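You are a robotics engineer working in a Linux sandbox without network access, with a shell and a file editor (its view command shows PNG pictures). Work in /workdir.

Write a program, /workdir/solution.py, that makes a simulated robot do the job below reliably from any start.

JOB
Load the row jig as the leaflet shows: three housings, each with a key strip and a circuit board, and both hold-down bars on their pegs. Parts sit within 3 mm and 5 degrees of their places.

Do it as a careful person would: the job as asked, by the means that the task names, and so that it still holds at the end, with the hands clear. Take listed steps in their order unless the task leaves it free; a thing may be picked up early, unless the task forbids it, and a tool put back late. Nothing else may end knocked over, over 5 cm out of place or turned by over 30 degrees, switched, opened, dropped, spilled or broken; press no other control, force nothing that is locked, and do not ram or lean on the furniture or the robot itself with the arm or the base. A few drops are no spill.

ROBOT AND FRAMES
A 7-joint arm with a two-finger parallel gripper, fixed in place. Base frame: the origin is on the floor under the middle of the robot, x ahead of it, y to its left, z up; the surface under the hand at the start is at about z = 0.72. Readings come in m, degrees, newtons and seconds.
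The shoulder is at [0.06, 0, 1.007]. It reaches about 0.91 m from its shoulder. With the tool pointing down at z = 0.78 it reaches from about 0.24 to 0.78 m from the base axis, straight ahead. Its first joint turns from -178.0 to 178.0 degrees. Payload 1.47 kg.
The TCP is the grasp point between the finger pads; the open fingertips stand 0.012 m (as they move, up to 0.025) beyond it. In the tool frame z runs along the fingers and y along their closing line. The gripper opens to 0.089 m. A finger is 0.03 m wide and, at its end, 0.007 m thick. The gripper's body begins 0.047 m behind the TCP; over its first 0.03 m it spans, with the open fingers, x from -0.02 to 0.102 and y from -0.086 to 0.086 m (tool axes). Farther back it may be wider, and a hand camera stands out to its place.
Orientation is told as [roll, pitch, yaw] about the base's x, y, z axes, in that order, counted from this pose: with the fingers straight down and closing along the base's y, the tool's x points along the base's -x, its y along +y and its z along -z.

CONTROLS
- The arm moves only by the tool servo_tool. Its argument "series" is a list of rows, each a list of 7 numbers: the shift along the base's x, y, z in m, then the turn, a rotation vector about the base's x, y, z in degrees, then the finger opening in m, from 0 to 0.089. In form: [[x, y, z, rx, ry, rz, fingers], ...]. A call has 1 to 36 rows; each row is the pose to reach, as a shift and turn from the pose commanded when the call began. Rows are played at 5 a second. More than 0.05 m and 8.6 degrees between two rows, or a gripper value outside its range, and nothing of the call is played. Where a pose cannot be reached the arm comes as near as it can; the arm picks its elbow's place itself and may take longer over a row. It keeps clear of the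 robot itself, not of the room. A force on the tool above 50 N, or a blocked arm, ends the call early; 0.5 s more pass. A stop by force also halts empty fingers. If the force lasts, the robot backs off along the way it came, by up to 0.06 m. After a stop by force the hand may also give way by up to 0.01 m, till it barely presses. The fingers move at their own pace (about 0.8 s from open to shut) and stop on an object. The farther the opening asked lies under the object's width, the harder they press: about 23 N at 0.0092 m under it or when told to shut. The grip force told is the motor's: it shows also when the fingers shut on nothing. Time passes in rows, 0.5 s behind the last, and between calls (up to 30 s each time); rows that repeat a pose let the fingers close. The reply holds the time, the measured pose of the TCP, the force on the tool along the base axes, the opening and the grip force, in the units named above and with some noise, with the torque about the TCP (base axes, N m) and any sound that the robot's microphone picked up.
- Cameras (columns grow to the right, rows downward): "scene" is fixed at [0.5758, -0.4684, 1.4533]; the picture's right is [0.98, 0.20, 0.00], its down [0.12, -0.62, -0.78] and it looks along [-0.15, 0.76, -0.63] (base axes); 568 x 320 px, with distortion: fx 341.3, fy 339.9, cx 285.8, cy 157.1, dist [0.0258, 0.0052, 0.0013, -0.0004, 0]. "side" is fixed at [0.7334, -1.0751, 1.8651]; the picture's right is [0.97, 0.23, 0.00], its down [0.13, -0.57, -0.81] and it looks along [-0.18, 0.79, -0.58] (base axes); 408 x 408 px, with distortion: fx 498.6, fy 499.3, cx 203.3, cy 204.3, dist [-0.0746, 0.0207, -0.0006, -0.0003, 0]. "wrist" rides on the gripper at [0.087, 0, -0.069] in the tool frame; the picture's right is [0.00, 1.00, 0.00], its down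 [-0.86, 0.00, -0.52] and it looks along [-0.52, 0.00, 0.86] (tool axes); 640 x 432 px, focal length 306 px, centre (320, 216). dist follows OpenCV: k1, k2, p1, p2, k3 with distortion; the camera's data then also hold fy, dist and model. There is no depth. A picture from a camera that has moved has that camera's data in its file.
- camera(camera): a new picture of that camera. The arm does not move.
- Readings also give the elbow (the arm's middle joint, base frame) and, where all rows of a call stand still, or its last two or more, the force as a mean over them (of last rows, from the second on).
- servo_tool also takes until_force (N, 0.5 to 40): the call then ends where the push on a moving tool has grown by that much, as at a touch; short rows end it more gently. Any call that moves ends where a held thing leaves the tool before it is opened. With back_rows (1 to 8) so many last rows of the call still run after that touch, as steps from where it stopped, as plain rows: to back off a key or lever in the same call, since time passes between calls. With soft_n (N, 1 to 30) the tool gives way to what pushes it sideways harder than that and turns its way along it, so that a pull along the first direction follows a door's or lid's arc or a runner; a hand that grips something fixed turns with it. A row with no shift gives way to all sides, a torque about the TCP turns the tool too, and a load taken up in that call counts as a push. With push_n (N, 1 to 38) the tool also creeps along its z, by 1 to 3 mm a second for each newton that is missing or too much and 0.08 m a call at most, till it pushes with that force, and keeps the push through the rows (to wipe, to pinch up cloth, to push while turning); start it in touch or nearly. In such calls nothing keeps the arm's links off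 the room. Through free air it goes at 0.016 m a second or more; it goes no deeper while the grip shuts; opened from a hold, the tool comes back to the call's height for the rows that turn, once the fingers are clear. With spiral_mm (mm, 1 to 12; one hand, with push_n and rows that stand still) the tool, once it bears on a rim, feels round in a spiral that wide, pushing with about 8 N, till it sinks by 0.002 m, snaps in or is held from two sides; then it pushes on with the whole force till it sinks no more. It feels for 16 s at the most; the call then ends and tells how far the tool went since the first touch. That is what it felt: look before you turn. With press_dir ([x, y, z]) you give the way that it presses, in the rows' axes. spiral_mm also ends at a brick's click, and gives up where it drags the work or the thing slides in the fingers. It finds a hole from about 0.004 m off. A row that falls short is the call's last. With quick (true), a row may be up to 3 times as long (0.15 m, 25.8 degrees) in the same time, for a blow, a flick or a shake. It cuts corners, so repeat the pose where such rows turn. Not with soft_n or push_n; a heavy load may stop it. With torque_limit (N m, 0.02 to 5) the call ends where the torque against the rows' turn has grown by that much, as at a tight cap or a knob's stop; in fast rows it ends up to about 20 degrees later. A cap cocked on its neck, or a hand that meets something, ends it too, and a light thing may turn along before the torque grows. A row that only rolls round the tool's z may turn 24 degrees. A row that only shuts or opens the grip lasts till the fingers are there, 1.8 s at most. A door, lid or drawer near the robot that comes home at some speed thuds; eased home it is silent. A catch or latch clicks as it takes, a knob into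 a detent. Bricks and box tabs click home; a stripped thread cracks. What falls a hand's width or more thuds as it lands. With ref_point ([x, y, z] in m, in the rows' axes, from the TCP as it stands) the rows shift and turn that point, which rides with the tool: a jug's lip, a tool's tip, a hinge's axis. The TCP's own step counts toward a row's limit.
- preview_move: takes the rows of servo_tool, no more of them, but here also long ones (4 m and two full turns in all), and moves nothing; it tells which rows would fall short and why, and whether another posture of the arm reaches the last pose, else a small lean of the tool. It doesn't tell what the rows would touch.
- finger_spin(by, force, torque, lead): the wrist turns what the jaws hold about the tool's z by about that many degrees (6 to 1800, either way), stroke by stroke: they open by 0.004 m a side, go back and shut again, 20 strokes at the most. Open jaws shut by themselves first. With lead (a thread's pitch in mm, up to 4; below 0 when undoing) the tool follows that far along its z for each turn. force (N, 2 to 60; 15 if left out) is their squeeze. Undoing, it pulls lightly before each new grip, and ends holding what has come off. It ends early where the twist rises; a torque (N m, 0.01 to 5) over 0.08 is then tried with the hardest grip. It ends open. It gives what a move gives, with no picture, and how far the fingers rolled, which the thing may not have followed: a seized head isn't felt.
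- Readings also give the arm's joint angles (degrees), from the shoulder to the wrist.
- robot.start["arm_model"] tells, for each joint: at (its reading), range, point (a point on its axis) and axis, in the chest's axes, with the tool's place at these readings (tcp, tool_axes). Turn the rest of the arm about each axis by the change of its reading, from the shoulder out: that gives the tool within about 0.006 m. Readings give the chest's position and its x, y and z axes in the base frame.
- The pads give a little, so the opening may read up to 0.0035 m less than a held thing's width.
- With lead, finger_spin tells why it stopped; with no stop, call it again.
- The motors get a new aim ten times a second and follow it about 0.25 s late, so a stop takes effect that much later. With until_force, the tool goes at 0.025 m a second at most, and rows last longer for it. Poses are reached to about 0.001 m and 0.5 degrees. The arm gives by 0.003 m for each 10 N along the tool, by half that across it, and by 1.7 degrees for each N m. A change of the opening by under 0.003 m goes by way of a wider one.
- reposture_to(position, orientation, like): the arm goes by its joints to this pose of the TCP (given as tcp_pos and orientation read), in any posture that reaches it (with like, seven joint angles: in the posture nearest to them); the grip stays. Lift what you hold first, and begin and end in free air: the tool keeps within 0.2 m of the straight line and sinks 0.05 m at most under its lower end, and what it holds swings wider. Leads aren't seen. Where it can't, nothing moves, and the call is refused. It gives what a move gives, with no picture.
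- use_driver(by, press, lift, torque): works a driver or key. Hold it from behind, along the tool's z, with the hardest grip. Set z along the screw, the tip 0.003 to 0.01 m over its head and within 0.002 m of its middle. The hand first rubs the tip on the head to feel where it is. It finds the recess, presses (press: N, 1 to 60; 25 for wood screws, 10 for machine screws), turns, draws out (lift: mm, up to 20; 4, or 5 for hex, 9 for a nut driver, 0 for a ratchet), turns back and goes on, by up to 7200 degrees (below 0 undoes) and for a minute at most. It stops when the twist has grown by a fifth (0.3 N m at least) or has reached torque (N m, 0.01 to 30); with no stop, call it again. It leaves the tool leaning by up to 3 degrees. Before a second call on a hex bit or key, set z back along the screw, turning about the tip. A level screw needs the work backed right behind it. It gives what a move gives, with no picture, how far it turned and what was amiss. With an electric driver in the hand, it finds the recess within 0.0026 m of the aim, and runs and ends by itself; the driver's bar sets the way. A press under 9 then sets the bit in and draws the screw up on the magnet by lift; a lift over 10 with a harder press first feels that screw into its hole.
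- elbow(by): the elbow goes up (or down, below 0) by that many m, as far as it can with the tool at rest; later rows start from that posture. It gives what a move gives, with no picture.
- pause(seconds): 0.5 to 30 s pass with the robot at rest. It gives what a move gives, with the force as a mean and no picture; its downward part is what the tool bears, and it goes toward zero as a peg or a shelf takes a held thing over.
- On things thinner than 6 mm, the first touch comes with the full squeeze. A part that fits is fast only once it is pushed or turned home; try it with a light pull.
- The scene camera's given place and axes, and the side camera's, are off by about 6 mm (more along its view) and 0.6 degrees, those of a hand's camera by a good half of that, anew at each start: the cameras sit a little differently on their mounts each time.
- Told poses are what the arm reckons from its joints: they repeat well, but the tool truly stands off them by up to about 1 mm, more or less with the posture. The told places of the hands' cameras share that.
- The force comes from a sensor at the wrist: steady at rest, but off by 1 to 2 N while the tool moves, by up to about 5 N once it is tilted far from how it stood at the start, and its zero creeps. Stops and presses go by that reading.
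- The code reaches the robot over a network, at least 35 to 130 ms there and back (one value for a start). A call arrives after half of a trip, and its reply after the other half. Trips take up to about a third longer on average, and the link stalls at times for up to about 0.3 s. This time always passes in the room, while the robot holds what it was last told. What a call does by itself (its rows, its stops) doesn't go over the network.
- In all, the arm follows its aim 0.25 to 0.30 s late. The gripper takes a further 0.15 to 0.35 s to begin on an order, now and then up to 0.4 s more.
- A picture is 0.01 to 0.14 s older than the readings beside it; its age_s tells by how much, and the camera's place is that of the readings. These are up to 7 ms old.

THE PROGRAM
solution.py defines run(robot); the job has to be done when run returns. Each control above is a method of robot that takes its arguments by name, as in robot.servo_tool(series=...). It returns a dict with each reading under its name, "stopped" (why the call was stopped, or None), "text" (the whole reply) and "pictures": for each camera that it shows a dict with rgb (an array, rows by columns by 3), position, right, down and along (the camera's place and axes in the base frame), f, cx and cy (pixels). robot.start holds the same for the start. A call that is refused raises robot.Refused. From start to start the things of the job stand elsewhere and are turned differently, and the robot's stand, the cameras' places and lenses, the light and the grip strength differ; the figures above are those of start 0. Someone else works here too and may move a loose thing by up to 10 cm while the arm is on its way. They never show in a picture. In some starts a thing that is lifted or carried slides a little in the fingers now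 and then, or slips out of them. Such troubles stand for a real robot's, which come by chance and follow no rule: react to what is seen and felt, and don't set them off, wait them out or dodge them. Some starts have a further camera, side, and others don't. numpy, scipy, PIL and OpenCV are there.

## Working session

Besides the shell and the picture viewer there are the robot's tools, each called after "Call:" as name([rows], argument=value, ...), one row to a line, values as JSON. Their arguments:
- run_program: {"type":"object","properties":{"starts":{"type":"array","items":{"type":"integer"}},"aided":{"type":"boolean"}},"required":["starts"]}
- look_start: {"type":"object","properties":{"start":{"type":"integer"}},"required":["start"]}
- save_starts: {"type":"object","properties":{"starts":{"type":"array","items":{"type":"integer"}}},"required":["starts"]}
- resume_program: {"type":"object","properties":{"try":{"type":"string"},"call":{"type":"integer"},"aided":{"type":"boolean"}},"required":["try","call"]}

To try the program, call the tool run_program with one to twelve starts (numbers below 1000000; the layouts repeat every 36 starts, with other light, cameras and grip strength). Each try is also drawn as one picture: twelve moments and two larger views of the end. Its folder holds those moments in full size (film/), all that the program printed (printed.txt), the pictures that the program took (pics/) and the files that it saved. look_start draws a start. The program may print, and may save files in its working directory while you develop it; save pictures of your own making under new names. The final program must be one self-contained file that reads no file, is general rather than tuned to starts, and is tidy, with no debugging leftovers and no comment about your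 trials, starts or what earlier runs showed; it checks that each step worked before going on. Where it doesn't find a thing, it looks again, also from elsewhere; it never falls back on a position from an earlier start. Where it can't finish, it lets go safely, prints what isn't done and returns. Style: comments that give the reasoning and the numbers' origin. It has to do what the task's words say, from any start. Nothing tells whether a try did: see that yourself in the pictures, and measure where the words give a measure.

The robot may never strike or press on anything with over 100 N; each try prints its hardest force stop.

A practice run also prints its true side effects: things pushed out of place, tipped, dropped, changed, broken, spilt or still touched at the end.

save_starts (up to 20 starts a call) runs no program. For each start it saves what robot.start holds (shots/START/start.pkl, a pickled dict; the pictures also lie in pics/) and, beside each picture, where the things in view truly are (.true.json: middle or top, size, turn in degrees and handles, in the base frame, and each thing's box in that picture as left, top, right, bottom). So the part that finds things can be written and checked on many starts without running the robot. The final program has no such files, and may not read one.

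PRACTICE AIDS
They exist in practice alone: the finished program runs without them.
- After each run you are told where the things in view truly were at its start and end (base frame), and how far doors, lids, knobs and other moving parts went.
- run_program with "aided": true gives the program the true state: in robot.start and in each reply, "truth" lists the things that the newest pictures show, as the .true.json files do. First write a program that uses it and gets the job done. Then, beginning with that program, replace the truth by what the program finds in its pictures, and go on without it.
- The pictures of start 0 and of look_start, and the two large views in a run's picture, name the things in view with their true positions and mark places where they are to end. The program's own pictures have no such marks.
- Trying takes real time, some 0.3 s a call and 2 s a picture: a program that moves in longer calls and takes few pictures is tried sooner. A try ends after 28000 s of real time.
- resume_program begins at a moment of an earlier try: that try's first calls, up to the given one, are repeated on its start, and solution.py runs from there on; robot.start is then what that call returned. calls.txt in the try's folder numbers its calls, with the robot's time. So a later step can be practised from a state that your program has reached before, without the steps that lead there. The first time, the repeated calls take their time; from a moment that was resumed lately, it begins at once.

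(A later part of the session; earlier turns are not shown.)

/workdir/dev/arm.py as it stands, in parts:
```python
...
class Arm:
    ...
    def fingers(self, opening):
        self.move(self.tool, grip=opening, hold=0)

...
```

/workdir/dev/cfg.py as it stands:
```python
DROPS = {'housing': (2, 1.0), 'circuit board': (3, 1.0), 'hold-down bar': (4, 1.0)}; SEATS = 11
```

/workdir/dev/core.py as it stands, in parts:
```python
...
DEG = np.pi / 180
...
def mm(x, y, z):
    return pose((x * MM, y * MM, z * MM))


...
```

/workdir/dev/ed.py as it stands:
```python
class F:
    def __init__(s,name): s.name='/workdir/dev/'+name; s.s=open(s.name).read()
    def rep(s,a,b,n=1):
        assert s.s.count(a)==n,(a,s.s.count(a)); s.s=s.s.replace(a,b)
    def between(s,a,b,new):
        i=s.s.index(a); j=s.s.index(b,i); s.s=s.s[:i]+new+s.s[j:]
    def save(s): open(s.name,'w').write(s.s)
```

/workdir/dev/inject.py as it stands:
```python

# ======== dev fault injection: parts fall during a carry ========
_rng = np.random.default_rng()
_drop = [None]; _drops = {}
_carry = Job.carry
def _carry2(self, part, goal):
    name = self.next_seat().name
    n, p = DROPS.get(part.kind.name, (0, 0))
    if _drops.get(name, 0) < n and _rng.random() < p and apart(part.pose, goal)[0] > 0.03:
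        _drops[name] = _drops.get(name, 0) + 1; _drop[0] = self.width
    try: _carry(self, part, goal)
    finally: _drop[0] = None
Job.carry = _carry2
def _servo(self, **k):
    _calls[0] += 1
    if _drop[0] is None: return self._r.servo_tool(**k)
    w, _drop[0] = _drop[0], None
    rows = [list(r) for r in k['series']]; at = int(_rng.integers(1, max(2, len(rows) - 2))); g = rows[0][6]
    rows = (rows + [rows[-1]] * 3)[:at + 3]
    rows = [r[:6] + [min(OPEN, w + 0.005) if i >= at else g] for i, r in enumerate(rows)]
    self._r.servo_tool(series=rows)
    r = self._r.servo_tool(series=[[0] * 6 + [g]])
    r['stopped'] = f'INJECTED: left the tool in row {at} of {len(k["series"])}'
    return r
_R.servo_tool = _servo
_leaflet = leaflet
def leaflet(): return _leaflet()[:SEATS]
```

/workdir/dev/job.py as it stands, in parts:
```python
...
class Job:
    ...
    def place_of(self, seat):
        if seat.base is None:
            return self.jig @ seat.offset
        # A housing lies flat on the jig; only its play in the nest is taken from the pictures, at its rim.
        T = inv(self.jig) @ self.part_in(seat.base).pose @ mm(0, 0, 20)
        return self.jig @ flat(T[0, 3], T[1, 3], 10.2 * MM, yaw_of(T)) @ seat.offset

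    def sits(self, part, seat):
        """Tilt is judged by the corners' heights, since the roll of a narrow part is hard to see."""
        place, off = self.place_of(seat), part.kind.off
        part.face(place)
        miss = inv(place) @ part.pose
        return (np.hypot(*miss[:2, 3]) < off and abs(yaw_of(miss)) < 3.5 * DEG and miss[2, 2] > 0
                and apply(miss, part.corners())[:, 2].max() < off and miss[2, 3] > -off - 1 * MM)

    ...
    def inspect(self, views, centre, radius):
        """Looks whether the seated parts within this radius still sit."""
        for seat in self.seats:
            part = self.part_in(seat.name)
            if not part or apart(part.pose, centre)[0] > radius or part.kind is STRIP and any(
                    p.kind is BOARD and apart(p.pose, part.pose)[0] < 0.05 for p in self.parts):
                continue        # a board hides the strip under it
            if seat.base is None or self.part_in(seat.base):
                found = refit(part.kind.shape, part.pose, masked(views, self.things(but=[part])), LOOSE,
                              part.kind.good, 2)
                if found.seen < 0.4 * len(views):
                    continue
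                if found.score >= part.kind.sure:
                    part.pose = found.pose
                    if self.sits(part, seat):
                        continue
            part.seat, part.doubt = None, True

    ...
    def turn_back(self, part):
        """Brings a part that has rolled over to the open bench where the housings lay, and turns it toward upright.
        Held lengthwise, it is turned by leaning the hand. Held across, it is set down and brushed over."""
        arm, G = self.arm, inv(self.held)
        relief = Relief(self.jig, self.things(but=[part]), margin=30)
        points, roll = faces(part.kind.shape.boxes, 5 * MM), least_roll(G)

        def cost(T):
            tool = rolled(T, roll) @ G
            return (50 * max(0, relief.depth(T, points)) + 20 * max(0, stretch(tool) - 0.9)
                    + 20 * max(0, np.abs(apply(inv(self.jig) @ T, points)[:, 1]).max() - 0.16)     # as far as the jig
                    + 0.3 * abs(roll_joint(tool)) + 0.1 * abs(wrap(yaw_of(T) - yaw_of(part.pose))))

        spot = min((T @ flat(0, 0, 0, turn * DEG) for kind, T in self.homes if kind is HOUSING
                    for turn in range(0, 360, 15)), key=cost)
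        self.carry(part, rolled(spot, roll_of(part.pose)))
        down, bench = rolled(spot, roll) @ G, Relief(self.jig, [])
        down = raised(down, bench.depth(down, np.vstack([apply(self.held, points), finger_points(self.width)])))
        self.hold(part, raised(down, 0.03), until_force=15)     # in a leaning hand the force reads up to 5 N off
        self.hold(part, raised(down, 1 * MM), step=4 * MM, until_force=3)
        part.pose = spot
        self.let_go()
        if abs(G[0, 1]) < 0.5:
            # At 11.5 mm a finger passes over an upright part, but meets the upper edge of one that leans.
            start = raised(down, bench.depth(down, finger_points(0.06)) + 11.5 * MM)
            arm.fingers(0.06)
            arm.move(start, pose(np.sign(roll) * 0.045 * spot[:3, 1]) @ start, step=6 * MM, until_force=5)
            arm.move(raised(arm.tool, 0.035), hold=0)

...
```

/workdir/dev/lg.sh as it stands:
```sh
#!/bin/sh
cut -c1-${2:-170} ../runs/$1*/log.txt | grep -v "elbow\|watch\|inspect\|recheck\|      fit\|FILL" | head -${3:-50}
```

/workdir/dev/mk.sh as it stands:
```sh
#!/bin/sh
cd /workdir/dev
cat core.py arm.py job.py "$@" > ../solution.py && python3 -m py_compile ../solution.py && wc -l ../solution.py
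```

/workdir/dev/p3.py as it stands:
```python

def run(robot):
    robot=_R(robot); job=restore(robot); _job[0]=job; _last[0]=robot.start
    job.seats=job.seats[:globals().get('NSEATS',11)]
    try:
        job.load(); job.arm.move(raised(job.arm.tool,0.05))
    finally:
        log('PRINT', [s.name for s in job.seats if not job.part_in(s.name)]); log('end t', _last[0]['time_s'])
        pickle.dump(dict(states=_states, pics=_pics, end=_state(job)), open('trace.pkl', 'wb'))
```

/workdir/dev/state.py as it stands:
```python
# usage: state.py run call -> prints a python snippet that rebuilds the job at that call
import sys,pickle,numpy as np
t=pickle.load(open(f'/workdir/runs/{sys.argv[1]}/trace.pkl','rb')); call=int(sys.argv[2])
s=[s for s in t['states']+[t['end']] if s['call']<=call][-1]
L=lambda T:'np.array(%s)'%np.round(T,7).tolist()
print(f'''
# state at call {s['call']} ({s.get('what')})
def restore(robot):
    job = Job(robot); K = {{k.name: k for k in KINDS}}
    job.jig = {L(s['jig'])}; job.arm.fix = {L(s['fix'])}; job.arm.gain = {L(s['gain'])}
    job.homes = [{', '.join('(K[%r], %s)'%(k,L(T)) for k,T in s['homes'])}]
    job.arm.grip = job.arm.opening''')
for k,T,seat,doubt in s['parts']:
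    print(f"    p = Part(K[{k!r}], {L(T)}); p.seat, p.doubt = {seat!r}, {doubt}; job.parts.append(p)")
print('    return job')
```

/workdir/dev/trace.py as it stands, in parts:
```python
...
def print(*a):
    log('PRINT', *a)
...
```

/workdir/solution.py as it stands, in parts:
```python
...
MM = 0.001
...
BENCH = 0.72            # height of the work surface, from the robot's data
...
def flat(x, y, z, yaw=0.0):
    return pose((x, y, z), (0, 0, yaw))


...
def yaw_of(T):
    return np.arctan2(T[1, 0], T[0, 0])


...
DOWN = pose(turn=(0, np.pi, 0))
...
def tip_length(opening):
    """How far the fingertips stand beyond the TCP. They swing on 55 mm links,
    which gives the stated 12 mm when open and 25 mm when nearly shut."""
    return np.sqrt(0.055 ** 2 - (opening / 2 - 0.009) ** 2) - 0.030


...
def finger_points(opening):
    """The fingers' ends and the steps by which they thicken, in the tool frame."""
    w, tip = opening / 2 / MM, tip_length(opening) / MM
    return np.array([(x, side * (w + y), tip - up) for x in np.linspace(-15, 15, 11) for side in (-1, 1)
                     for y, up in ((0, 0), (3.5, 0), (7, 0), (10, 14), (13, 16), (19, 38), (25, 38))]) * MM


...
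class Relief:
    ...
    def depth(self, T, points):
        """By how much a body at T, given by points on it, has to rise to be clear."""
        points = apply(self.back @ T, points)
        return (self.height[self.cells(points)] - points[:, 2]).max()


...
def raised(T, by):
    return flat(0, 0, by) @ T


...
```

```bash
cd /workdir/dev; ./lg.sh 044 130 40 | grep -v "swing"
```

```text
[7]   scan key strip cpu 11.9 ['(9.5 96.2 24.8 51.3 0.0 0.1)']
[7]   grip (9.5 96.2 24.8 51.3 0.0 0.1) (0, 0, 5.5)  (0, 110) 0.0 15.6 18.0 51.2 -0.0 180.0 short 0.0 stretch 0.776
[13]   TURN from 51 to 46 g 0.0116
[17]     STOP stopped in row 10: the force on the tool changed by as much as was ask F [-0.2, 0.3, -0.6] g 0.0109 J [70.8, 40.6, 1
[23]     turned (-320.7 -12.6 -0.3 0.2 -0.1 121.4) [73.6, 37.2, 15.7, 96.0, -18.6, 50.2, 22.3]
[32]   scan key strip cpu 3.5 ['(-324.2 -14.2 3.8 52.6 -0.3 121.4)']
[32]   grip (-324.2 -14.2 3.8 -52.6 0.3 -58.6) (0, 0, 5.5)  (0, 110) 0.0 -15.9 17.6 52.6 0.0 -0.0 short 0.0 stretch 0.785
[38]   TURN from -53 to -47 g 0.0112
[41]     STOP stopped in row 10: the force on the tool changed by as much as was ask F [-0.2, 0.6, -0.5] g 0.0106 J [83.3, 39.6, -
[47]     turned (-320.7 -12.6 -0.3 -0.2 0.1 -58.6) [86.4, 36.3, 0.8, 96.0, -7.6, 49.2, 15.7]
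[54]   scan key strip cpu 3.7 ['(-325.9 -14.6 3.9 52.7 -0.3 121.3)']
[54]   grip (-325.9 -14.6 3.9 -52.7 0.3 -58.7) (0, 0, 5.5)  (0, 110) 0.0 -15.9 17.6 52.8 0.0 -0.0 short 0.0 stretch 0.786
[60]   TURN from -53 to -47 g 0.0116
[69]     turned (-320.7 -12.6 -0.3 -0.2 0.1 -58.6) [92.8, 36.4, -6.9, 96.6, -1.7, 48.3, 11.5]
[76]   scan key strip cpu 3.3 ['(-324.6 -14.7 3.7 52.7 -0.3 121.3)']
[76]   grip (-324.6 -14.7 3.7 -52.7 0.3 -58.7) (0, 0, 5.5)  (0, 110) 0.0 -15.9 17.6 52.8 0.0 -0.0 short 0.0 stretch 0.785
[82]   TURN from -53 to -47 g 0.0109
[91]     turned (-320.7 -12.6 -0.3 -0.2 0.1 -58.6) [100.1, 37.0, -15.4, 96.8, 4.8, 48.2, 8.4]
[98]   scan key strip cpu 3.6 ['(-325.5 -15.2 3.4 53.1 -0.2 121.3)']
[98]   grip (-325.5 -15.2 3.4 -53.1 0.2 -58.7) (0, 0, 5.5)  (0, 110) 0.0 -16.0 17.5 53.2 0.0 -0.0 short 0.0 stretch 0.786
[104]   TURN from -54 to -48 g 0.0089
[113]     turned (-320.7 -12.6 -0.3 -0.2 0.1 -58.6) [104.5, 38.0, -21.0, 96.7, 10.6, 48.6, 3.8]
[120]   grip (-328.6 -17.7 0.4 -1.7 0.5 -58.9) (0, 0, 1.5)   0.0 0.0 26.5 0.0 -0.0 -0.0 short 0.0 stretch 0.783
[144]   put True -0.3 1.6 16.8 -0.0 0.2 -0.2
[154] DONE back key strip -0.3 -0.1 -0.8 3.4 0.3 -0.2
[161] PRINT []
[161] end t 1476.3
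```

```bash
cd /workdir/dev; python3 - <<'E'
from ed import F
f=F('job.py')
f.rep("start = raised(down, bench.depth(down, finger_points(0.06)) + 11.5 * MM)","start = flat(*down[:2, 3], BENCH + 11.5 * MM + tip_length(0.06), yaw_of(down @ DOWN)) @ DOWN")
f.save()
E
./mk.sh trace.py st.py p3.py; echo "NSEATS=6" >> ../solution.py
```

```text
1433 ../solution.py
```

Call:
resume_program(try="031_start54", call=695)

```text
start 54: the program ran to its end; ended at 1316 s after 73 calls; force stops 0; side effects: none; picture: runs/045_start54/film.png
truly, at the start (base frame, m): control panel housing middle [0.084, 0.505, 0.735], turned -42.0 degrees; rubber key strip middle [0.627, 0.236, 0.735], turned -46.0 degrees; display circuit board middle [0.474, 0.089, 0.738], turned -47.0 degrees; control panel housing middle [0.154, 0.579, 0.735], turned -44.0 degrees; rubber key strip middle [0.653, 0.257, 0.735], turned -47.0 degrees; display circuit board middle [0.53, 0.142, 0.738], turned -45.0 degrees; control panel housing middle [0.26, 0.703, 0.735], turned -28.0 degrees; rubber key strip middle [0.678, 0.279, 0.735], turned -46.0 degrees; display circuit board middle [0.587, 0.196, 0.738], turned -47.0 degrees; hold-down bar middle [0.661, 0.087, 0.735], turned -43.0 degrees; hold-down bar middle [0.754, -0.004, 0.735], turned 124.0 degrees
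truly, at the end (base frame, m): control panel housing middle [0.328, 0.299, 0.745], turned -45.0 degrees; rubber key strip middle [0.343, 0.314, 0.737], turned -45.0 degrees; display circuit board middle [0.474, 0.089, 0.738], turned -47.0 degrees; control panel housing middle [0.389, 0.361, 0.745], turned -45.0 degrees; rubber key strip middle [0.465, 0.438, 0.737], turned 135.0 degrees; display circuit board middle [0.53, 0.142, 0.738], turned -45.0 degrees; control panel housing middle [0.451, 0.423, 0.745], turned -45.0 degrees; rubber key strip middle [0.403, 0.376, 0.737], turned -45.0 degrees; display circuit board middle [0.586, 0.196, 0.738], turned -47.0 degrees; hold-down bar middle [0.661, 0.087, 0.735], turned -43.0 degrees; hold-down bar middle [0.754, -0.004, 0.735], turned 124.0 degrees; leaflet middle [0.628, 0.54, 0.853], turned -45.0 degrees; foam parts rest middle [0.567, 0.176, 0.727], turned -46.0 degrees
```

```bash
cd /workdir/dev; ./lg.sh 045 130 40 | grep -v "swing"
```

```text
[7]   scan key strip cpu 10.6 ['(9.6 96.1 25.3 51.5 0.1 0.0)']
[7]   grip (9.6 96.1 25.3 51.5 0.1 0.0) (0, 0, 5.5)  (0, 110) 0.0 15.6 18.0 51.3 0.0 180.0 short 0.0 stretch 0.776
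[13]   TURN from 51 to 46 g 0.0116
[17]     STOP stopped in row 10: the force on the tool changed by as much as was ask F [-0.1, 0.4, -0.3] g 0.0109 J [70.7, 40.7, 1
[23]     turned (-320.7 -12.6 -0.3 0.2 -0.1 121.4) [69.7, 37.4, 18.4, 97.4, -15.2, 47.8, 18.3]
[31]   grip (-325.8 -16.2 0.4 0.2 0.4 -58.4) (0, 0, 1.5)   0.0 0.0 26.5 0.0 -0.0 -0.0 short 0.0 stretch 0.784
[56]   put True -0.2 -0.6 16.6 -0.2 -0.1 -0.0
[66] DONE back key strip 0.1 -0.1 -0.6 2.3 0.5 -0.0
[73] PRINT []
[73] end t 1316.0
```

```bash
cd /workdir/dev; echo "DROPS = {'housing': (1, 0.3), 'key strip': (1, 0.6), 'circuit board': (2, 0.8), 'hold-down bar': (2, 0.9)}; SEATS = 11" > cfg.py; ./mk.sh trace.py cfg.py inject.py; cat drops.py | head -40
```

```text
1433 ../solution.py
# drops.py RUN [all]: one line per fall: where it was gripped next, and what went wrong until it was carried again
import glob,re,sys,collections
short={'the fingers meet something':'M','the fingers did not close on it':'C','the hand does not get to it':'H','it is not where it was':'N','it does not sit right in the fingers':'W','the way is blocked':'B'}
for f in sorted(glob.glob(f'/workdir/runs/{sys.argv[1]}_start*/log.txt')):
    L=open(f).read().split('\n'); out=[]; cur=None; seat=''; n=0
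    for l in L:
        c=l.split(']')[0][1:]
        if 'FILL' in l: seat=' '.join(l.split()[2:-2])
        if 'left the tool' in l or 'slipped' in l and not (cur and cur[0]==c): cur=[c,seat,'',''] ; out.append(cur); n+=1; continue
        if 'DONE' in l: cur=None; continue
        ev=''
        for k,v in short.items():
            if k in l: ev=v
        for k,v in (('sweep True','S'),('LAY','L'),('RUB','r'),('LOST','X'),('RESCUE','R'),('TURN','T'),('NUDGE','U')):
            if k in l: ev=v
        if ev and not cur: cur=[c,seat,'(no fall)','']; out.append(cur)
        if cur and not cur[2] and '  grip (' in l: cur[2]=l[l.index('('):l.index(')')+1]
        if cur: cur[3]+=ev
    print('==',f.split('/')[3],n,'falls;',L[-3][:90],L[-2])
    for o in out:
        if len(o[3].replace('r',''))>=(1 if len(sys.argv)>2 else 2) or 'S' in o[3]: print('  ',*o)
```

Call:
run_program(starts=[62,63,64,65,66,67])

```text
start 62: the program ran to its end; ended at 901 s after 581 calls; force stops 0; side effects: none; picture: runs/046_start62/film.png
truly, at the start (base frame, m): control panel housing middle [0.176, 0.514, 0.735], turned -47.0 degrees; rubber key strip middle [0.698, 0.245, 0.735], turned -44.0 degrees; display circuit board middle [0.549, 0.094, 0.738], turned -46.0 degrees; control panel housing middle [0.237, 0.588, 0.735], turned -42.0 degrees; rubber key strip middle [0.724, 0.268, 0.735], turned -45.0 degrees; display circuit board middle [0.604, 0.15, 0.738], turned -44.0 degrees; control panel housing middle [0.308, 0.689, 0.735], turned -47.0 degrees; rubber key strip middle [0.749, 0.29, 0.735], turned -45.0 degrees; display circuit board middle [0.659, 0.205, 0.738], turned -46.0 degrees; hold-down bar middle [0.73, 0.116, 0.735], turned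 -46.0 degrees; hold-down bar middle [0.775, 0.047, 0.735], turned -62.0 degrees
truly, at the end (base frame, m): control panel housing middle [0.398, 0.299, 0.745], turned -45.0 degrees; rubber key strip middle [0.414, 0.313, 0.737], turned -45.0 degrees; display circuit board middle [0.525, 0.424, 0.747], turned -45.0 degrees; control panel housing middle [0.461, 0.362, 0.745], turned -45.0 degrees; rubber key strip middle [0.475, 0.377, 0.737], turned -45.0 degrees; display circuit board middle [0.4, 0.3, 0.747], turned -45.0 degrees; control panel housing middle [0.523, 0.423, 0.745], turned -45.0 degrees; rubber key strip middle [0.539, 0.439, 0.737], turned -45.0 degrees; display circuit board middle [0.461, 0.363, 0.747], turned -44.0 degrees; hold-down bar middle [0.393, 0.426, 0.765], turned -45.0 degrees; hold-down bar middle [0.526, 0.294, 0.765], turned 135.0 degrees; leaflet middle [0.656, 0.578, 0.853], turned -45.0 degrees; foam parts rest middle [0.64, 0.184, 0.727], turned -45.0 degrees
truly, parts that move: mailer left inner wall turns from 90 (shut) to 0 (open) degrees: 0 at the start, 0 to 0 on the way, 0 at the end; mailer left wall top turns from 90 (shut) to 0 (open) degrees: 0 at the start, 0 to 0 on the way, 0 at the end
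['[571] PRINT The jig is loaded.\n']

start 63: the program ran to its end; ended at 1384 s after 798 calls; force stops 0; side effects: none; picture: runs/046_start63/film.png
truly, at the start (base frame, m): control panel housing middle [0.078, 0.496, 0.735], turned -40.0 degrees; rubber key strip middle [0.632, 0.235, 0.735], turned -47.0 degrees; display circuit board middle [0.475, 0.092, 0.738], turned -49.0 degrees; control panel housing middle [0.173, 0.605, 0.735], turned -44.0 degrees; rubber key strip middle [0.659, 0.256, 0.735], turned -49.0 degrees; display circuit board middle [0.533, 0.144, 0.738], turned -47.0 degrees; control panel housing middle [0.279, 0.654, 0.737], turned -53.0 degrees; rubber key strip middle [0.685, 0.276, 0.735], turned -48.0 degrees; display circuit board middle [0.591, 0.196, 0.738], turned -49.0 degrees; hold-down bar middle [0.652, 0.097, 0.735], turned -45.0 degrees; hold-down bar middle [0.745, 0.041, 0.735], turned -51.0 degrees; foam parts rest middle [0.571, 0.176, 0.727], turned -48.0 degrees
truly, at the end (base frame, m): control panel housing middle [0.326, 0.299, 0.745], turned -45.0 degrees; rubber key strip middle [0.342, 0.314, 0.737], turned -45.0 degrees; display circuit board middle [0.328, 0.302, 0.747], turned -45.0 degrees; control panel housing middle [0.452, 0.423, 0.745], turned -45.0 degrees; rubber key strip middle [0.403, 0.377, 0.737], turned -45.0 degrees; display circuit board middle [0.452, 0.426, 0.747], turned -45.0 degrees; control panel housing middle [0.389, 0.362, 0.745], turned -45.0 degrees; rubber key strip middle [0.467, 0.438, 0.737], turned -45.0 degrees; display circuit board middle [0.39, 0.365, 0.747], turned -45.0 degrees; hold-down bar middle [0.188, 0.611, 0.735], turned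 -15.0 degrees; hold-down bar middle [0.745, 0.041, 0.735], turned -51.0 degrees; leaflet middle [0.6, 0.572, 0.853], turned -45.0 degrees
truly, parts that move: mailer left inner wall turns from 90 (shut) to 0 (open) degrees: 0 at the start, 0 to 0 on the way, 0 at the end
['[785] PRINT Not in place: left hold-down bar, right hold-down bar.\n']

start 64: the program ran to its end; ended at 1053 s after 725 calls; force stops 0; side effects: none; picture: runs/046_start64/film.png
truly, at the start (base frame, m): control panel housing middle [0.088, 0.494, 0.735], turned -40.0 degrees; rubber key strip middle [0.661, 0.22, 0.735], turned -48.0 degrees; display circuit board middle [0.502, 0.079, 0.738], turned -50.0 degrees; control panel housing middle [0.143, 0.59, 0.735], turned -47.0 degrees; rubber key strip middle [0.688, 0.24, 0.735], turned -49.0 degrees; display circuit board middle [0.561, 0.13, 0.738], turned -48.0 degrees; control panel housing middle [0.252, 0.649, 0.735], turned -44.0 degrees; rubber key strip middle [0.714, 0.261, 0.735], turned -48.0 degrees; display circuit board middle [0.619, 0.182, 0.738], turned -49.0 degrees; hold-down bar middle [0.754, 0.022, 0.735], turned 142.0 degrees; hold-down bar middle [0.688, 0.058, 0.735], turned -39.0 degrees; leaflet middle [0.538, 0.591, 0.853], turned -43.0 degrees
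truly, at the end (base frame, m): control panel housing middle [0.328, 0.299, 0.745], turned -45.0 degrees; rubber key strip middle [0.342, 0.314, 0.737], turned -45.0 degrees; display circuit board middle [0.329, 0.302, 0.747], turned -45.0 degrees; control panel housing middle [0.451, 0.423, 0.745], turned -45.0 degrees; rubber key strip middle [0.405, 0.375, 0.737], turned -45.0 degrees; display circuit board middle [0.39, 0.361, 0.747], turned -45.0 degrees; control panel housing middle [0.389, 0.36, 0.745], turned -45.0 degrees; rubber key strip middle [0.466, 0.438, 0.737], turned -45.0 degrees; display circuit board middle [0.453, 0.425, 0.747], turned -45.0 degrees; hold-down bar middle [0.455, 0.294, 0.765], turned 135.0 degrees; hold-down bar middle [0.324, 0.427, 0.765], turned -45.0 degrees; leaflet middle [0.538, 0.592, 0.853], turned -43.0 degrees; foam parts rest middle [0.599, 0.162, 0.727], turned -49.0 degrees
truly, parts that move: mailer left inner wall turns from 90 (shut) to 0 (open) degrees: 0 at the start, 0 to 0 on the way, 0 at the end; mailer left wall top turns from 90 (shut) to 0 (open) degrees: 0 at the start, 0 to 0 on the way, 0 at the end
['[715] PRINT The jig is loaded.\n']

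start 65: the program ran to its end; ended at 1007 s after 641 calls; force stops 0; side effects: none; picture: runs/046_start65/film.png
truly, at the start (base frame, m): control panel housing middle [0.084, 0.584, 0.735], turned -41.0 degrees; rubber key strip middle [0.632, 0.313, 0.735], turned -47.0 degrees; display circuit board middle [0.477, 0.167, 0.738], turned -48.0 degrees; control panel housing middle [0.165, 0.653, 0.735], turned -47.0 degrees; rubber key strip middle [0.658, 0.334, 0.735], turned -48.0 degrees; display circuit board middle [0.534, 0.22, 0.738], turned -46.0 degrees; control panel housing middle [0.318, 0.796, 0.735], turned 29.0 degrees; rubber key strip middle [0.684, 0.355, 0.735], turned -47.0 degrees; display circuit board middle [0.591, 0.273, 0.738], turned -48.0 degrees; hold-down bar middle [0.685, 0.136, 0.735], turned -29.0 degrees; hold-down bar middle [0.797, 0.072, 0.735], turned -42.0 degrees
truly, at the end (base frame, m): control panel housing middle [0.327, 0.369, 0.745], turned -45.0 degrees; rubber key strip middle [0.343, 0.384, 0.737], turned -44.0 degrees; display circuit board middle [0.327, 0.371, 0.747], turned -44.0 degrees; control panel housing middle [0.389, 0.433, 0.745], turned -45.0 degrees; rubber key strip middle [0.405, 0.447, 0.737], turned -45.0 degrees; display circuit board middle [0.451, 0.498, 0.747], turned -45.0 degrees; control panel housing middle [0.451, 0.495, 0.745], turned -45.0 degrees; rubber key strip middle [0.465, 0.51, 0.737], turned -45.0 degrees; display circuit board middle [0.39, 0.434, 0.747], turned -44.0 degrees; hold-down bar middle [0.323, 0.498, 0.765], turned -45.0 degrees; hold-down bar middle [0.456, 0.365, 0.765], turned -45.0 degrees; leaflet middle [0.609, 0.619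, 0.853], turned -45.0 degrees; foam parts rest middle [0.571, 0.253, 0.727], turned -47.0 degrees
truly, parts that move: mailer left inner wall turns from 90 (shut) to 0 (open) degrees: 0 at the start, 0 to 0 on the way, 0 at the end; mailer left outer wall turns from 90 (shut) to 0 (open) degrees: 0 at the start, 0 to 0 on the way, 0 at the end; mailer left wall top turns from 90 (shut) to 0 (open) degrees: 0 at the start, 0 to 0 on the way, 0 at the end; mailer left back ear turns from 90 (shut) to 0 (open) degrees: 0 at the start, 0 to 0 on the way, 0 at the end
['[630] PRINT The jig is loaded.\n']

start 66: the program ran to its end; ended at 1018 s after 662 calls; force stops 0; side effects: none; picture: runs/046_start66/film.png
truly, at the start (base frame, m): control panel housing middle [0.155, 0.429, 0.735], turned -47.0 degrees; rubber key strip middle [0.707, 0.167, 0.735], turned -45.0 degrees; display circuit board middle [0.556, 0.018, 0.738], turned -47.0 degrees; control panel housing middle [0.234, 0.527, 0.735], turned -45.0 degrees; rubber key strip middle [0.733, 0.189, 0.735], turned -46.0 degrees; display circuit board middle [0.612, 0.072, 0.738], turned -45.0 degrees; control panel housing middle [0.331, 0.603, 0.735], turned -42.0 degrees; rubber key strip middle [0.758, 0.211, 0.735], turned -45.0 degrees; display circuit board middle [0.668, 0.127, 0.738], turned -46.0 degrees; hold-down bar middle [0.723, 0.027, 0.735], turned -45.0 degrees; hold-down bar middle [0.773, 0.007, 0.735], turned -50.0 degrees; foam parts rest middle [0.648, 0.106, 0.727], turned -46.0 degrees
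truly, at the end (base frame, m): control panel housing middle [0.398, 0.229, 0.745], turned -45.0 degrees; rubber key strip middle [0.413, 0.245, 0.737], turned 135.0 degrees; display circuit board middle [0.398, 0.232, 0.747], turned -44.0 degrees; control panel housing middle [0.46, 0.29, 0.745], turned -45.0 degrees; rubber key strip middle [0.475, 0.305, 0.737], turned -44.0 degrees; display circuit board middle [0.524, 0.355, 0.747], turned -45.0 degrees; control panel housing middle [0.523, 0.353, 0.745], turned -45.0 degrees; rubber key strip middle [0.538, 0.368, 0.737], turned -45.0 degrees; display circuit board middle [0.461, 0.292, 0.747], turned -44.0 degrees; hold-down bar middle [0.393, 0.356, 0.765], turned -45.0 degrees; hold-down bar middle [0.526, 0.224, 0.765], turned -45.0 degrees; leaflet middle [0.66, 0.502, 0.853], turned -46.0 degrees; foam parts rest middle [0.648, 0.106, 0.727], turned -46.0 degrees
truly, parts that move: mailer left inner wall turns from 90 (shut) to 0 (open) degrees: 0 at the start, 0 to 0 on the way, 0 at the end
['[651] PRINT The jig is loaded.\n']

start 67: the program ran to its end; ended at 1014 s after 677 calls; force stops 0; side effects: none; picture: runs/046_start67/film.png
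truly, at the start (base frame, m): control panel housing middle [0.071, 0.506, 0.735], turned -57.0 degrees; rubber key strip middle [0.635, 0.24, 0.735], turned -44.0 degrees; display circuit board middle [0.487, 0.088, 0.738], turned -46.0 degrees; control panel housing middle [0.168, 0.585, 0.735], turned -45.0 degrees; rubber key strip middle [0.66, 0.263, 0.735], turned -45.0 degrees; display circuit board middle [0.542, 0.144, 0.738], turned -43.0 degrees; control panel housing middle [0.23, 0.678, 0.735], turned -48.0 degrees; rubber key strip middle [0.685, 0.285, 0.735], turned -44.0 degrees; display circuit board middle [0.597, 0.199, 0.738], turned -45.0 degrees; hold-down bar middle [0.647, 0.07, 0.735], turned -51.0 degrees; hold-down bar middle [0.751, 0.028, 0.735], turned -42.0 degrees; foam parts rest middle [0.577, 0.178, 0.727], turned -45.0 degrees
truly, at the end (base frame, m): control panel housing middle [0.39, 0.361, 0.745], turned -45.0 degrees; rubber key strip middle [0.342, 0.312, 0.737], turned -45.0 degrees; display circuit board middle [0.328, 0.299, 0.747], turned -45.0 degrees; control panel housing middle [0.327, 0.298, 0.745], turned -45.0 degrees; rubber key strip middle [0.406, 0.376, 0.737], turned -45.0 degrees; display circuit board middle [0.452, 0.426, 0.747], turned -45.0 degrees; control panel housing middle [0.452, 0.423, 0.745], turned -45.0 degrees; rubber key strip middle [0.467, 0.438, 0.737], turned -45.0 degrees; display circuit board middle [0.391, 0.363, 0.747], turned -45.0 degrees; hold-down bar middle [0.323, 0.426, 0.765], turned -45.0 degrees; hold-down bar middle [0.454, 0.294, 0.765], turned 135.0 degrees; leaflet middle [0.552, 0.597, 0.853], turned -42.0 degrees; foam parts rest middle [0.577, 0.178, 0.727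], turned -45.0 degrees
truly, parts that move: mailer left inner wall turns from 90 (shut) to 0 (open) degrees: 0 at the start, 0 to 0 on the way, 0 at the end; mailer left wall top turns from 90 (shut) to 0 (open) degrees: 0 at the start, 0 to 0 on the way, 0 at the end
['[666] PRINT The jig is loaded.\n']
```

```bash
cd /workdir/dev; python3 drops.py 046 all; grep -n "left hold-down" ../runs/046_start63/log.txt | head -1; sed -n '/FILL left hold/,$p' ../runs/046_start63/log.txt | cut -c1-140 | grep -v "elbow\|inspect\|recheck\|      fit\|FILL\|swing" | head -34
```

```text
== 046_start62 10 falls; [571] PRINT The jig is loaded. [571] end t 901.4 cpu 76
   306 middle circuit board (221.9 4.7 17.2 0.1 -0.1 -2.3) CC
   432 left hold-down bar (273.3 0.4 17.0 -92.2 -1.5 88.8) T
   493 right hold-down bar (244.2 -0.7 17.0 89.9 -1.4 88.4) T
   506 right hold-down bar (247.8 14.8 27.6 -164.4 3.8 22.7) T
== 046_start63 18 falls; [785] PRINT Not in place: left hold-down bar, right hold-down bar. [785] end t 1384.0 cpu 178
   28 front housing (no fall) N
   499 left hold-down bar (313.9 -0.3 17.1 87.5 -1.6 90.0) T
   513 left hold-down bar (193.0 23.6 36.1 -179.5 3.3 33.9) TTTCTTCTCT
   704 left hold-down bar (-331.1 18.2 30.0 -178.1 0.1 126.2) TTTC
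== 046_start64 11 falls; [715] PRINT The jig is loaded. [715] end t 1052.7 cpu 82
   438 back circuit board (no fall) C
   471 back circuit board (42.9 85.6 33.2 20.8 2.3 -1.3) L
== 046_start65 11 falls; [630] PRINT The jig is loaded. [630] end t 1007.4 cpu 87
   94 back housing (no fall) B
   370 middle circuit board (229.3 1.9 20.4 -3.7 0.2 0.8) C
   623 right hold-down bar (no fall) X
== 046_start66 11 falls; [651] PRINT The jig is loaded. [651] end t 1018.0 cpu 70
   33 front housing (-142.3 -87.2 26.5 0.2 -12.0 0.4) B
   131 front key strip (93.0 -85.8 26.4 1.3 -4.3 -0.3) CTr
   578 right hold-down bar (270.7 -1.8 15.9 -86.9 -1.1 91.8) T
   591 right hold-down bar (272.8 4.3 26.4 -88.3 3.7 30.8) T
== 046_start67 13 falls; [666] PRINT The jig is loaded. [666] end t 1014.2 cpu 83
   61 middle housing (-151.9 0.1 24.5 0.4 -11.2 -0.7) B
   491 left hold-down bar (207.5 0.6 17.1 -89.4 -1.5 90.0) T
   505 left hold-down bar (37.3 3.9 38.5 -90.5 0.4 47.3) T
   557 right hold-down bar (366.5 2.4 7.7 83.5 -0.0 90.7) T
   628 right hold-down bar (no fall) X
279:[490] FILL left hold-down bar t 788.9
[490]   grip (371.9 -1.1 -0.8 1.9 0.1 90.1) (0, 0, 11.5)   0.0 0.0 36.5 0.0 -0.0 180.0 short 0.0 stretch 0.816
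[498]     watch True (371.7 -1.7 19.6 1.5 0.2 90.0) slide -0.0 -0.2 0.0 0.0 -0.0 -0.2 g 0.0181 J3,7 [0.0, -37.3]
[499]     STOP INJECTED: left the tool in row 4 of 22 F [-0.4, -0.6, 0.2] g 0.0056 J [18.6, 23.6, 2.1, 111.6, -1.2, 45.1, -23.8]
[499] PRINT left hold-down bar: it slipped out of the fingers
[506]   scan hold-down bar cpu 10.7 ['(313.9 -0.3 17.1 87.5 -1.6 90.0)', '(477.4 25.2 0.7 1.1 0.2 84.3)', '(478.2 104.4 46.1 -158.3 -0.5 84.
[506]   grip (313.9 -0.3 17.1 87.5 -1.6 90.0) (0, 0, 28) L (20, 110) 0.0 20.0 28.9 -0.0 87.5 90.0 short 0.0 stretch 0.772
[512]   TURN from 88 to 38 g 0.0181
[513]     STOP INJECTED: left the tool in row 22 of 33 F [0.0, -0.4, 0.1] g 0.0059 J [22.6, 25.5, 12.1, 112.0, -7.8, 43.4, -35.8]
[513] PRINT left hold-down bar: it slipped out of the fingers
[520]   scan hold-down bar cpu 7.5 ['(477.4 25.2 0.7 1.1 0.2 84.3)', '(478.2 104.4 46.1 -158.3 -0.5 84.4)', '(193.0 23.6 36.1 -179.5 3.3 33.
[520]   grip (193.0 23.6 36.1 -179.5 3.3 33.9) (0, 0, 5)  (110, 180) 0.0 -0.2 -15.0 -179.5 0.0 -180.0 short 0.0 stretch 0.734
[526]   TURN from -179 to -174 g 0.0159
[535]     STOP stopped in row 18: the force on the tool changed by as much as was ask F [0.0, -0.3, 0.2] g 0.0596 J [59.3, 45.1, 19.6, 91.0,
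[536]     turned (-325.8 18.9 0.1 0.2 -0.1 120.5) [58.7, 41.5, 20.7, 90.9, -17.0, 50.7, 9.9]
[545]   scan hold-down bar cpu 5.0 ['(477.4 25.2 0.7 1.1 0.2 84.3)', '(478.2 104.4 46.1 -158.3 -0.5 84.4)', '(-305.5 30.1 30.8 -178.5 0.2 12
[545]   grip (-305.5 30.1 30.8 -178.5 0.2 120.6) (0, 0, 5)  (110, 180) 0.0 -0.5 -15.0 -178.4 0.0 -180.0 short 0.0 stretch 0.829
[551]   TURN from -179 to -173 g 0.0159
[560]     turned (-325.8 18.9 0.1 0.2 -0.1 120.5) [74.4, 39.9, 0.9, 90.7, -0.7, 49.3, 0.1]
[567]   scan hold-down bar cpu 6.7 ['(477.4 25.2 0.7 1.1 0.2 84.3)', '(478.2 104.4 46.1 -158.3 -0.5 84.4)', '(-303.2 30.8 30.5 -178.8 0.1 11
[567]   grip (-303.2 30.8 30.5 -178.8 0.1 119.5) (0, 0, 5)  (110, 180) 0.0 -0.4 -15.0 -178.7 0.0 -180.0 short 0.0 stretch 0.828
[573]   TURN from -179 to -173 g 0.0159
[576]     STOP stopped in row 10: the force on the tool changed by as much as was ask F [-0.4, -1.0, 0.0] g 0.0159 J [76.5, 42.2, 1.3, 90.9,
[581]     STOP stopped in row 15: the force on the tool changed by as much as was ask F [-0.1, -0.4, 0.5] g 0.0596 J [77.7, 43.3, -1.3, 91.4
[582]     turned (-325.8 18.9 0.1 0.2 -0.1 120.5) [77.7, 40.0, -1.2, 90.6, 1.2, 49.6, 0.3]
[589]   scan hold-down bar cpu 5.4 ['(477.4 25.2 0.7 1.1 0.2 84.3)', '(478.2 104.4 46.1 -158.3 -0.5 84.4)', '(-321.8 35.3 20.2 0.5 0.0 120.6
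[589]   grip (-321.8 35.3 20.2 0.5 0.0 120.6) (0, 0, 11.5)   0.0 0.0 36.5 0.0 -0.0 180.0 short 0.0 stretch 0.849
[595] PRINT left hold-down bar: the fingers did not close on it
[602]   scan hold-down bar cpu 7.7 ['(477.4 25.2 0.7 1.1 0.2 84.3)', '(478.2 104.4 46.1 -158.3 -0.5 84.4)', '(-321.7 35.1 31.1 -178.1 0.0 12
[602]   grip (-321.7 35.1 31.1 -178.1 0.0 120.6) (0, 0, 5)  (110, 180) 0.0 -0.7 -15.0 -178.1 0.0 -180.0 short 0.0 stretch 0.848
[608]   TURN from -178 to -173 g 0.0159
[617]     turned (-325.8 18.9 0.1 0.2 -0.1 120.5) [83.7, 40.4, -10.7, 90.8, 9.4, 49.7, -6.1]
[624]   scan hold-down bar cpu 4.8 ['(477.4 25.2 0.7 1.1 0.2 84.3)', '(478.2 104.4 46.1 -158.3 -0.5 84.4)', '(-281.0 -8.4 30.7 -178.8 0.1 12
[624]   grip (-281.0 -8.4 30.7 -178.8 0.1 120.2) (0, 0, 5)  (110, 180) 0.0 -0.4 -15.0 -178.8 0.0 -180.0 short 0.0 stretch 0.759
[630]   TURN from -179 to -173 g 0.0159
```

```bash
cd /workdir/dev; python3 - <<'E'
from ed import F
f=F('job.py')
f.between("            # At 11.5 mm a finger passes","            arm.fingers(0.06)",'''            # At 11.5 mm a finger passes over an upright part, but meets the upper edge of one that leans.
            # A bar that stands on its knob would only slide; it is met above the knob.
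            height = (24 if abs(roll) > 135 * DEG else 11.5) * MM
            start = flat(*spot[:2, 3], BENCH + height + tip_length(0.06), yaw_of(down @ DOWN)) @ DOWN
''')
f.save()
E
python3 state.py 046_start63 9999 > st.py; ./mk.sh trace.py st.py p3.py; tail -1 ../runs/046_start63/calls.txt; for s in 65 67; do grep -B1 -A12 "LOST" ../runs/046_start$s/log.txt | cut -c1-200 | grep -v elbow | head -8; done;  grep -h "DONE.*board" ../runs/046*/log.txt | cut -d' ' -f6- | tr '\n' ';'
```

```text
1436 ../solution.py
798 1384.0 s servo_tool
[617] DONE right hold-down bar 0.7 -0.5 -0.7 -0.2 0.1 0.0
[623]   inspect ho-88.7:0.74/1.3 ho0.6:0.75/1.5 ho87.9:0.72/1.2 bo-87.1:0.87/2.8 bo1.8:0.85/3.0 bo90.0:0.89/2.5 ba-0.7:0.91/2.3 ba-0.0:0.96/1.9 LOST
[623] FILL back circuit board t 998.7
[623]   recheck circuit board (-2.9 90.0 25.5 0.5 0.1 0.3)
[629]       fit 0.89 seen 3.00 (-2.7 89.6 25.8 -0.0 0.2 0.2) d 0.2 -0.5 0.3 -0.5 0.1 -0.1
[629]   inspect ho88.1:0.73/1.4 
[629] DONE back circuit board -1.8 0.5 -0.4 -0.0 0.2 -0.1
[630] PRINT The jig is loaded.
[622] DONE right hold-down bar -0.6 0.5 -0.8 0.2 0.0 -0.0
[628]   inspect ho-88.9:0.74/1.4 ho0.6:0.70/1.5 ho87.5:0.79/1.2 bo-85.7:0.85/2.6 bo2.5:0.82/3.0 bo89.2:0.88/2.5 ba-1.3:0.94/1.9 ba-1.3:0.94/2.3 LOST
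[628] FILL front circuit board t 966.5
[628]   recheck circuit board (-1.1 -85.7 26.2 -0.2 -0.1 -0.0)
[634]       fit 0.83 seen 3.00 (-1.0 -85.6 26.0 -0.3 0.0 0.0) d 0.1 0.2 -0.2 -0.1 0.1 0.1
[634]   inspect ho-88.4:0.66/1.3 
[634]   grip (-1.0 -85.6 26.0 -0.3 0.0 0.0) (49.5, -4, 1) L  49.5 -4.0 25.7 0.0 -0.0 -90.0 short 0.0 stretch 0.500
[636]       fit 0.78 seen 0.71 (-1.1 -85.5 26.0 -0.3 0.0 0.0) d -0.0 0.0 0.0 0.0 0.0 -0.0
0.3 1.1 0.2 -0.1 -0.1 -0.6;-0.1 -0.1 0.3 0.1 0.1 0.6;0.7 0.3 -0.2 -0.0 0.0 0.1;-0.7 1.5 0.1 0.3 0.1 0.2;-0.8 1.5 0.3 -0.2 -0.0 0.2;-1.1 0.7 0.2 0.1 0.1 0.4;-0.7 1.7 -0.3 0.0 -0.1 0.0;0.5 -0.3 -0.2 -0.3 0.1 0.0;0.6 0.8 0.1 -0.2 0.2 0.3;-1.0 0.4 -0.3 -0.3 0.1 1.2;-0.3 -0.3 0.0 -0.2 0.2 0.9;-2.0 0.2 0.6 0.1 0.3 -0.2;-1.8 0.5 -0.4 -0.0 0.2 -0.1;-1.7 0.8 -0.2 -0.3 -0.1 0.4;-0.9 0.7 0.1 -0.1 0.2 0.5;-0.5 0.9 0.2 0.2 0.1 0.1;-1.4 0.8 -0.2 -0.1 0.2 0.2;-0.8 0.3 0.0 -0.3 -0.2 0.0;-1.4 0.2 0.1 0.1 -0.3 -0.1;-0.1 -0.4 -0.4 -0.3 0.1 0.3;
```

```bash
cd /workdir/dev; grep -n "aim" job_v3.py | head; for r in 030 032 046; do grep -h "DONE.*board" ../runs/$r*/log.txt | awk '{print $6,$7,$8,$11}' | python3 -c "
import sys,numpy as np
a=np.loadtxt(sys.stdin); print(len(a), a.mean(0).round(2), a.std(0).round(2))"; done; sed -n '/628.*FILL/,$p' ../runs/046_start67/log.txt | cut -c1-150 | grep -v elbow | tail -12; python3 drops.py 030 all | grep board
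```

```text
13:# and still count as seated: the job's 3 mm, less 1 mm for the error of measuring; aim: where it is put, from its place.
14:Kind = namedtuple('Kind', 'name shape grips lies half alike sure good entry off aim', defaults=[2 * MM, np.eye(4)])
30:             aim=mm(-0.6, 0.5, 0))      # away from the ribs on the housing's front wall and beside its right post
434:            place = self.seen_place(seat, view) @ kind.aim
30 [-0.02 -0.09  0.    0.07] [0.63 0.57 0.23 0.36]
14 [-0.64  0.69  0.03  0.08] [0.7  0.77 0.23 0.45]
20 [-0.66  0.57 -0.    0.22] [0.78 0.59 0.26 0.38]
[647]     watch True (-0.2 -86.9 34.1 0.1 0.1 -0.5) slide -0.1 -0.0 -0.1 -0.0 -0.0 -0.0 g 0.0067 J3,7 [-5.5, -5.6]
[648]     STOP stopped in row 5: the force on the tool changed by as much as was aske F [0.5, 0.3, 1.6] g 0.0067 J [46.3, 9.0, -5.3, 143.8, 2.5, 27.5,
[649]     watch True (0.1 -87.6 26.6 0.2 0.3 0.1) slide -0.1 -0.1 0.1 0.2 0.2 0.0 g 0.0067 J3,7 [-5.3, -6.4]
[649]   put True -0.4 -0.7 0.4 0.2 0.3 0.2
[652] FILL front circuit board t 997.0
[652]   recheck circuit board (0.6 -87.0 26.2 0.0 0.0 -0.1)
[659]       fit 0.86 seen 3.00 (0.3 -87.2 25.8 -0.3 0.1 0.2) d -0.3 -0.2 -0.4 -0.3 0.1 0.3
[659]   inspect ho-88.0:0.76/1.4 
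[659] DONE front circuit board -0.1 -0.4 -0.4 -0.3 0.1 0.3
[665]   inspect ho-88.5:0.78/1.3 ho1.0:0.76/1.5 ho87.7:0.77/1.2 bo-87.5:0.89/2.8 bo2.8:0.81/3.0 bo89.7:0.91/2.5 ba-1.3:0.94/2.3 ba-1.1:0.96/1.9 
[666] PRINT The jig is loaded.
[666] end t 1014.2 cpu 83
   462 back circuit board (no fall) LL
   277 front circuit board (no fall) C
```

```bash
cd /workdir/dev; python3 - <<'E'
from ed import F
f=F('job.py')
f.rep("aim=mm(-0.6, 0.5, 0))","aim=mm(-0.4, 0.3, 0))")
f.rep("    def sits(self, part, seat):","    def sits(self, part, seat, allow=0):")
f.rep("place, off = self.place_of(seat), part.kind.off\n","place, off = self.place_of(seat), part.kind.off + allow\n")
f.rep("""                    if self.sits(part, seat):
                        continue""","""                    if self.sits(part, seat, 0.7 * MM):     # the scatter of measuring is no reason to undo good work
                        continue""")
f.save()
E
./mk.sh trace.py st.py p3.py
```

```text
1436 ../solution.py
```

Call:
resume_program(try="046_start63", call=798)

```text
start 63: the program ran to its end; ended at 1642 s after 144 calls; force stops 0; side effects: none; picture: runs/047_start63/film.png
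truly, at the start (base frame, m): control panel housing middle [0.078, 0.496, 0.735], turned -40.0 degrees; rubber key strip middle [0.632, 0.235, 0.735], turned -47.0 degrees; display circuit board middle [0.475, 0.092, 0.738], turned -49.0 degrees; control panel housing middle [0.173, 0.605, 0.735], turned -44.0 degrees; rubber key strip middle [0.659, 0.256, 0.735], turned -49.0 degrees; display circuit board middle [0.533, 0.144, 0.738], turned -47.0 degrees; control panel housing middle [0.279, 0.654, 0.737], turned -53.0 degrees; rubber key strip middle [0.685, 0.276, 0.735], turned -48.0 degrees; display circuit board middle [0.591, 0.196, 0.738], turned -49.0 degrees; hold-down bar middle [0.652, 0.097, 0.735], turned -45.0 degrees; hold-down bar middle [0.745, 0.041, 0.735], turned -51.0 degrees; foam parts rest middle [0.571, 0.176, 0.727], turned -48.0 degrees
truly, at the end (base frame, m): control panel housing middle [0.326, 0.299, 0.745], turned -45.0 degrees; rubber key strip middle [0.342, 0.314, 0.737], turned -45.0 degrees; display circuit board middle [0.328, 0.302, 0.747], turned -45.0 degrees; control panel housing middle [0.452, 0.423, 0.745], turned -45.0 degrees; rubber key strip middle [0.403, 0.377, 0.737], turned -45.0 degrees; display circuit board middle [0.452, 0.426, 0.747], turned -45.0 degrees; control panel housing middle [0.389, 0.362, 0.745], turned -45.0 degrees; rubber key strip middle [0.467, 0.438, 0.737], turned -45.0 degrees; display circuit board middle [0.39, 0.365, 0.747], turned -45.0 degrees; hold-down bar middle [0.323, 0.427, 0.765], turned 135.0 degrees; hold-down bar middle [0.455, 0.295, 0.765], turned -45.0 degrees; leaflet middle [0.6, 0.572, 0.853], turned -45.0 degrees; foam parts rest middle [0.571, 0.176, 0.727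], turned -48.0 degrees
truly, parts that move: mailer left inner wall turns from 90 (shut) to 0 (open) degrees: 0 at the start, 0 to 0 on the way, 0 at the end; mailer left wall top turns from 90 (shut) to 0 (open) degrees: 0 at the start, 0 to 0 on the way, 0 at the end
```

```bash
cd /workdir/dev; ./lg.sh 047 130 30 | grep -v "swing"
```

```text
[6]   grip (-319.6 34.5 20.5 0.6 0.1 120.4) (0, 0, 11.5)   0.0 0.0 36.5 0.0 -0.0 180.0 short 0.0 stretch 0.846
[12] PRINT left hold-down bar: the fingers did not close on it
[19]   scan hold-down bar cpu 7.3 ['(477.4 25.2 0.7 1.1 0.2 84.3)', '(478.2 104.4 46.1 -158.3 -0.5 84.4)', '(-319.4 34.6 30.3 -179
[19]   grip (-319.4 34.6 30.3 -179.9 0.0 120.4) (0, 0, 5)  (110, 180) 0.0 -0.0 -15.0 -179.9 0.0 -180.0 short 0.0 stretch 0.846
[25]   TURN from -180 to -174 g 0.0159
[34]     turned (-325.8 18.9 0.1 0.2 -0.1 120.5) [99.7, 43.3, -31.2, 89.9, 26.1, 54.3, -15.7]
[42]   scan hold-down bar cpu 14.0 ['(477.4 25.2 0.7 1.1 0.2 84.3)', '(478.2 104.4 46.1 -158.3 -0.5 84.4)', '(-295.3 39.1 8.2 -83.
[42]   grip (-295.3 39.1 8.2 -83.9 0.1 122.5) (0, 0, 28) L (20, 110) 0.0 -19.9 30.1 -0.0 83.8 -90.0 short 0.0 stretch 0.833
[48]   TURN from -84 to -34 g 0.0181
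[49]     STOP stopped in row 15: the held thing left the tool; the commanded pose is F [0.6, -1.3, 0.3] g 0.0052 J [99.3, 43.3, -2
[49] PRINT left hold-down bar: it slipped out of the fingers
[56]   grip (-296.3 0.7 8.5 -85.7 0.1 81.2) (0, 0, 28) L (20, 110) 0.0 -19.9 29.5 -0.0 85.7 -90.0 short 0.0 stretch 0.812
[62]   TURN from -86 to -36 g 0.0181
[68]     turned (-325.8 18.9 0.1 0.1 0.2 30.5) [56.5, 42.7, 33.6, 125.9, 29.8, -40.7, -36.2]
[77]   grip (-323.9 15.6 0.1 -0.0 0.1 30.3) (0, 0, 11.5)   0.0 0.0 36.5 0.0 -0.0 180.0 short 0.0 stretch 0.825
[89]     STOP stopped in row 8: the force on the tool changed by as much as was aske F [-0.8, -1.9, -1.0] g 0.0181 J [85.1, 22.8, 
[90]   put True -0.4 0.6 9.9 -0.0 0.4 0.0
[99] DONE left hold-down bar 0.7 -0.0 -0.5 -0.1 0.1 0.1
[99]   grip (477.4 25.2 0.7 1.1 0.2 84.3) (0, 0, 11.5)   0.0 0.0 36.5 0.0 -0.0 180.0 short 8.0 stretch 0.947
[103] PRINT right hold-down bar: the fingers meet something
[112]   scan hold-down bar cpu 10.9 ['(477.8 24.5 0.4 -0.0 -0.1 84.4)']
[112]   grip (477.8 24.5 0.4 -0.0 -0.1 84.4) (0, 0, 11.5)   0.0 0.0 36.5 0.0 -0.0 180.0 short 0.0 stretch 0.939
[124]     STOP stopped in row 8: the force on the tool changed by as much as was aske F [-0.1, -0.6, -0.9] g 0.0181 J [21.6, 19.9,
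[125]   put True -0.1 -0.6 11.6 -0.2 0.0 -0.1
[134] DONE right hold-down bar -0.2 0.5 -0.7 0.4 -0.0 0.1
[144] PRINT []
[144] end t 1642.2
```

```bash
cd /workdir/dev; awk 'length>120{print FILENAME":"FNR": "length": "$0}' core.py arm.py job.py; head -5 core.py; python3 -m pyflakes --version 2>/dev/null; python3 -m pycodestyle --version 2>/dev/null; ./mk.sh; python3 - <<'E'
import ast,re,collections
s=open('/workdir/solution.py').read(); t=ast.parse(s)
names=collections.Counter(re.findall(r'[A-Za-z_]\w*',s))
for n in ast.walk(t):
    if isinstance(n,(ast.FunctionDef,ast.ClassDef)) and names[n.name]<2: print('unused',n.name)
    if isinstance(n,ast.Assign):
        for x in n.targets:
            if isinstance(x,ast.Name) and names[x.id]<2: print('unused',x.id)
E
```

```text
core.py:442: 122:         for (i, j, _), n, name in zip(np.rint(apply(turn, points) / cell).astype(int) + margin, apply(turn, out), layers):
job.py:226: 122:             known = [p for p in self.parts if p.kind is kind] + [Part(kind, f.pose) for f in fits if f.score >= kind.good]
job.py:312: 125:         for grip, flip, pitch, roll in product(grips or part.kind.grips, (0, 1), (0, -10, -20, -30, 10, 20, 30), (0, -5, 5)):
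import copy
from collections import namedtuple
from itertools import product

import cv2
1312 ../solution.py
unused KINDS
unused run
```

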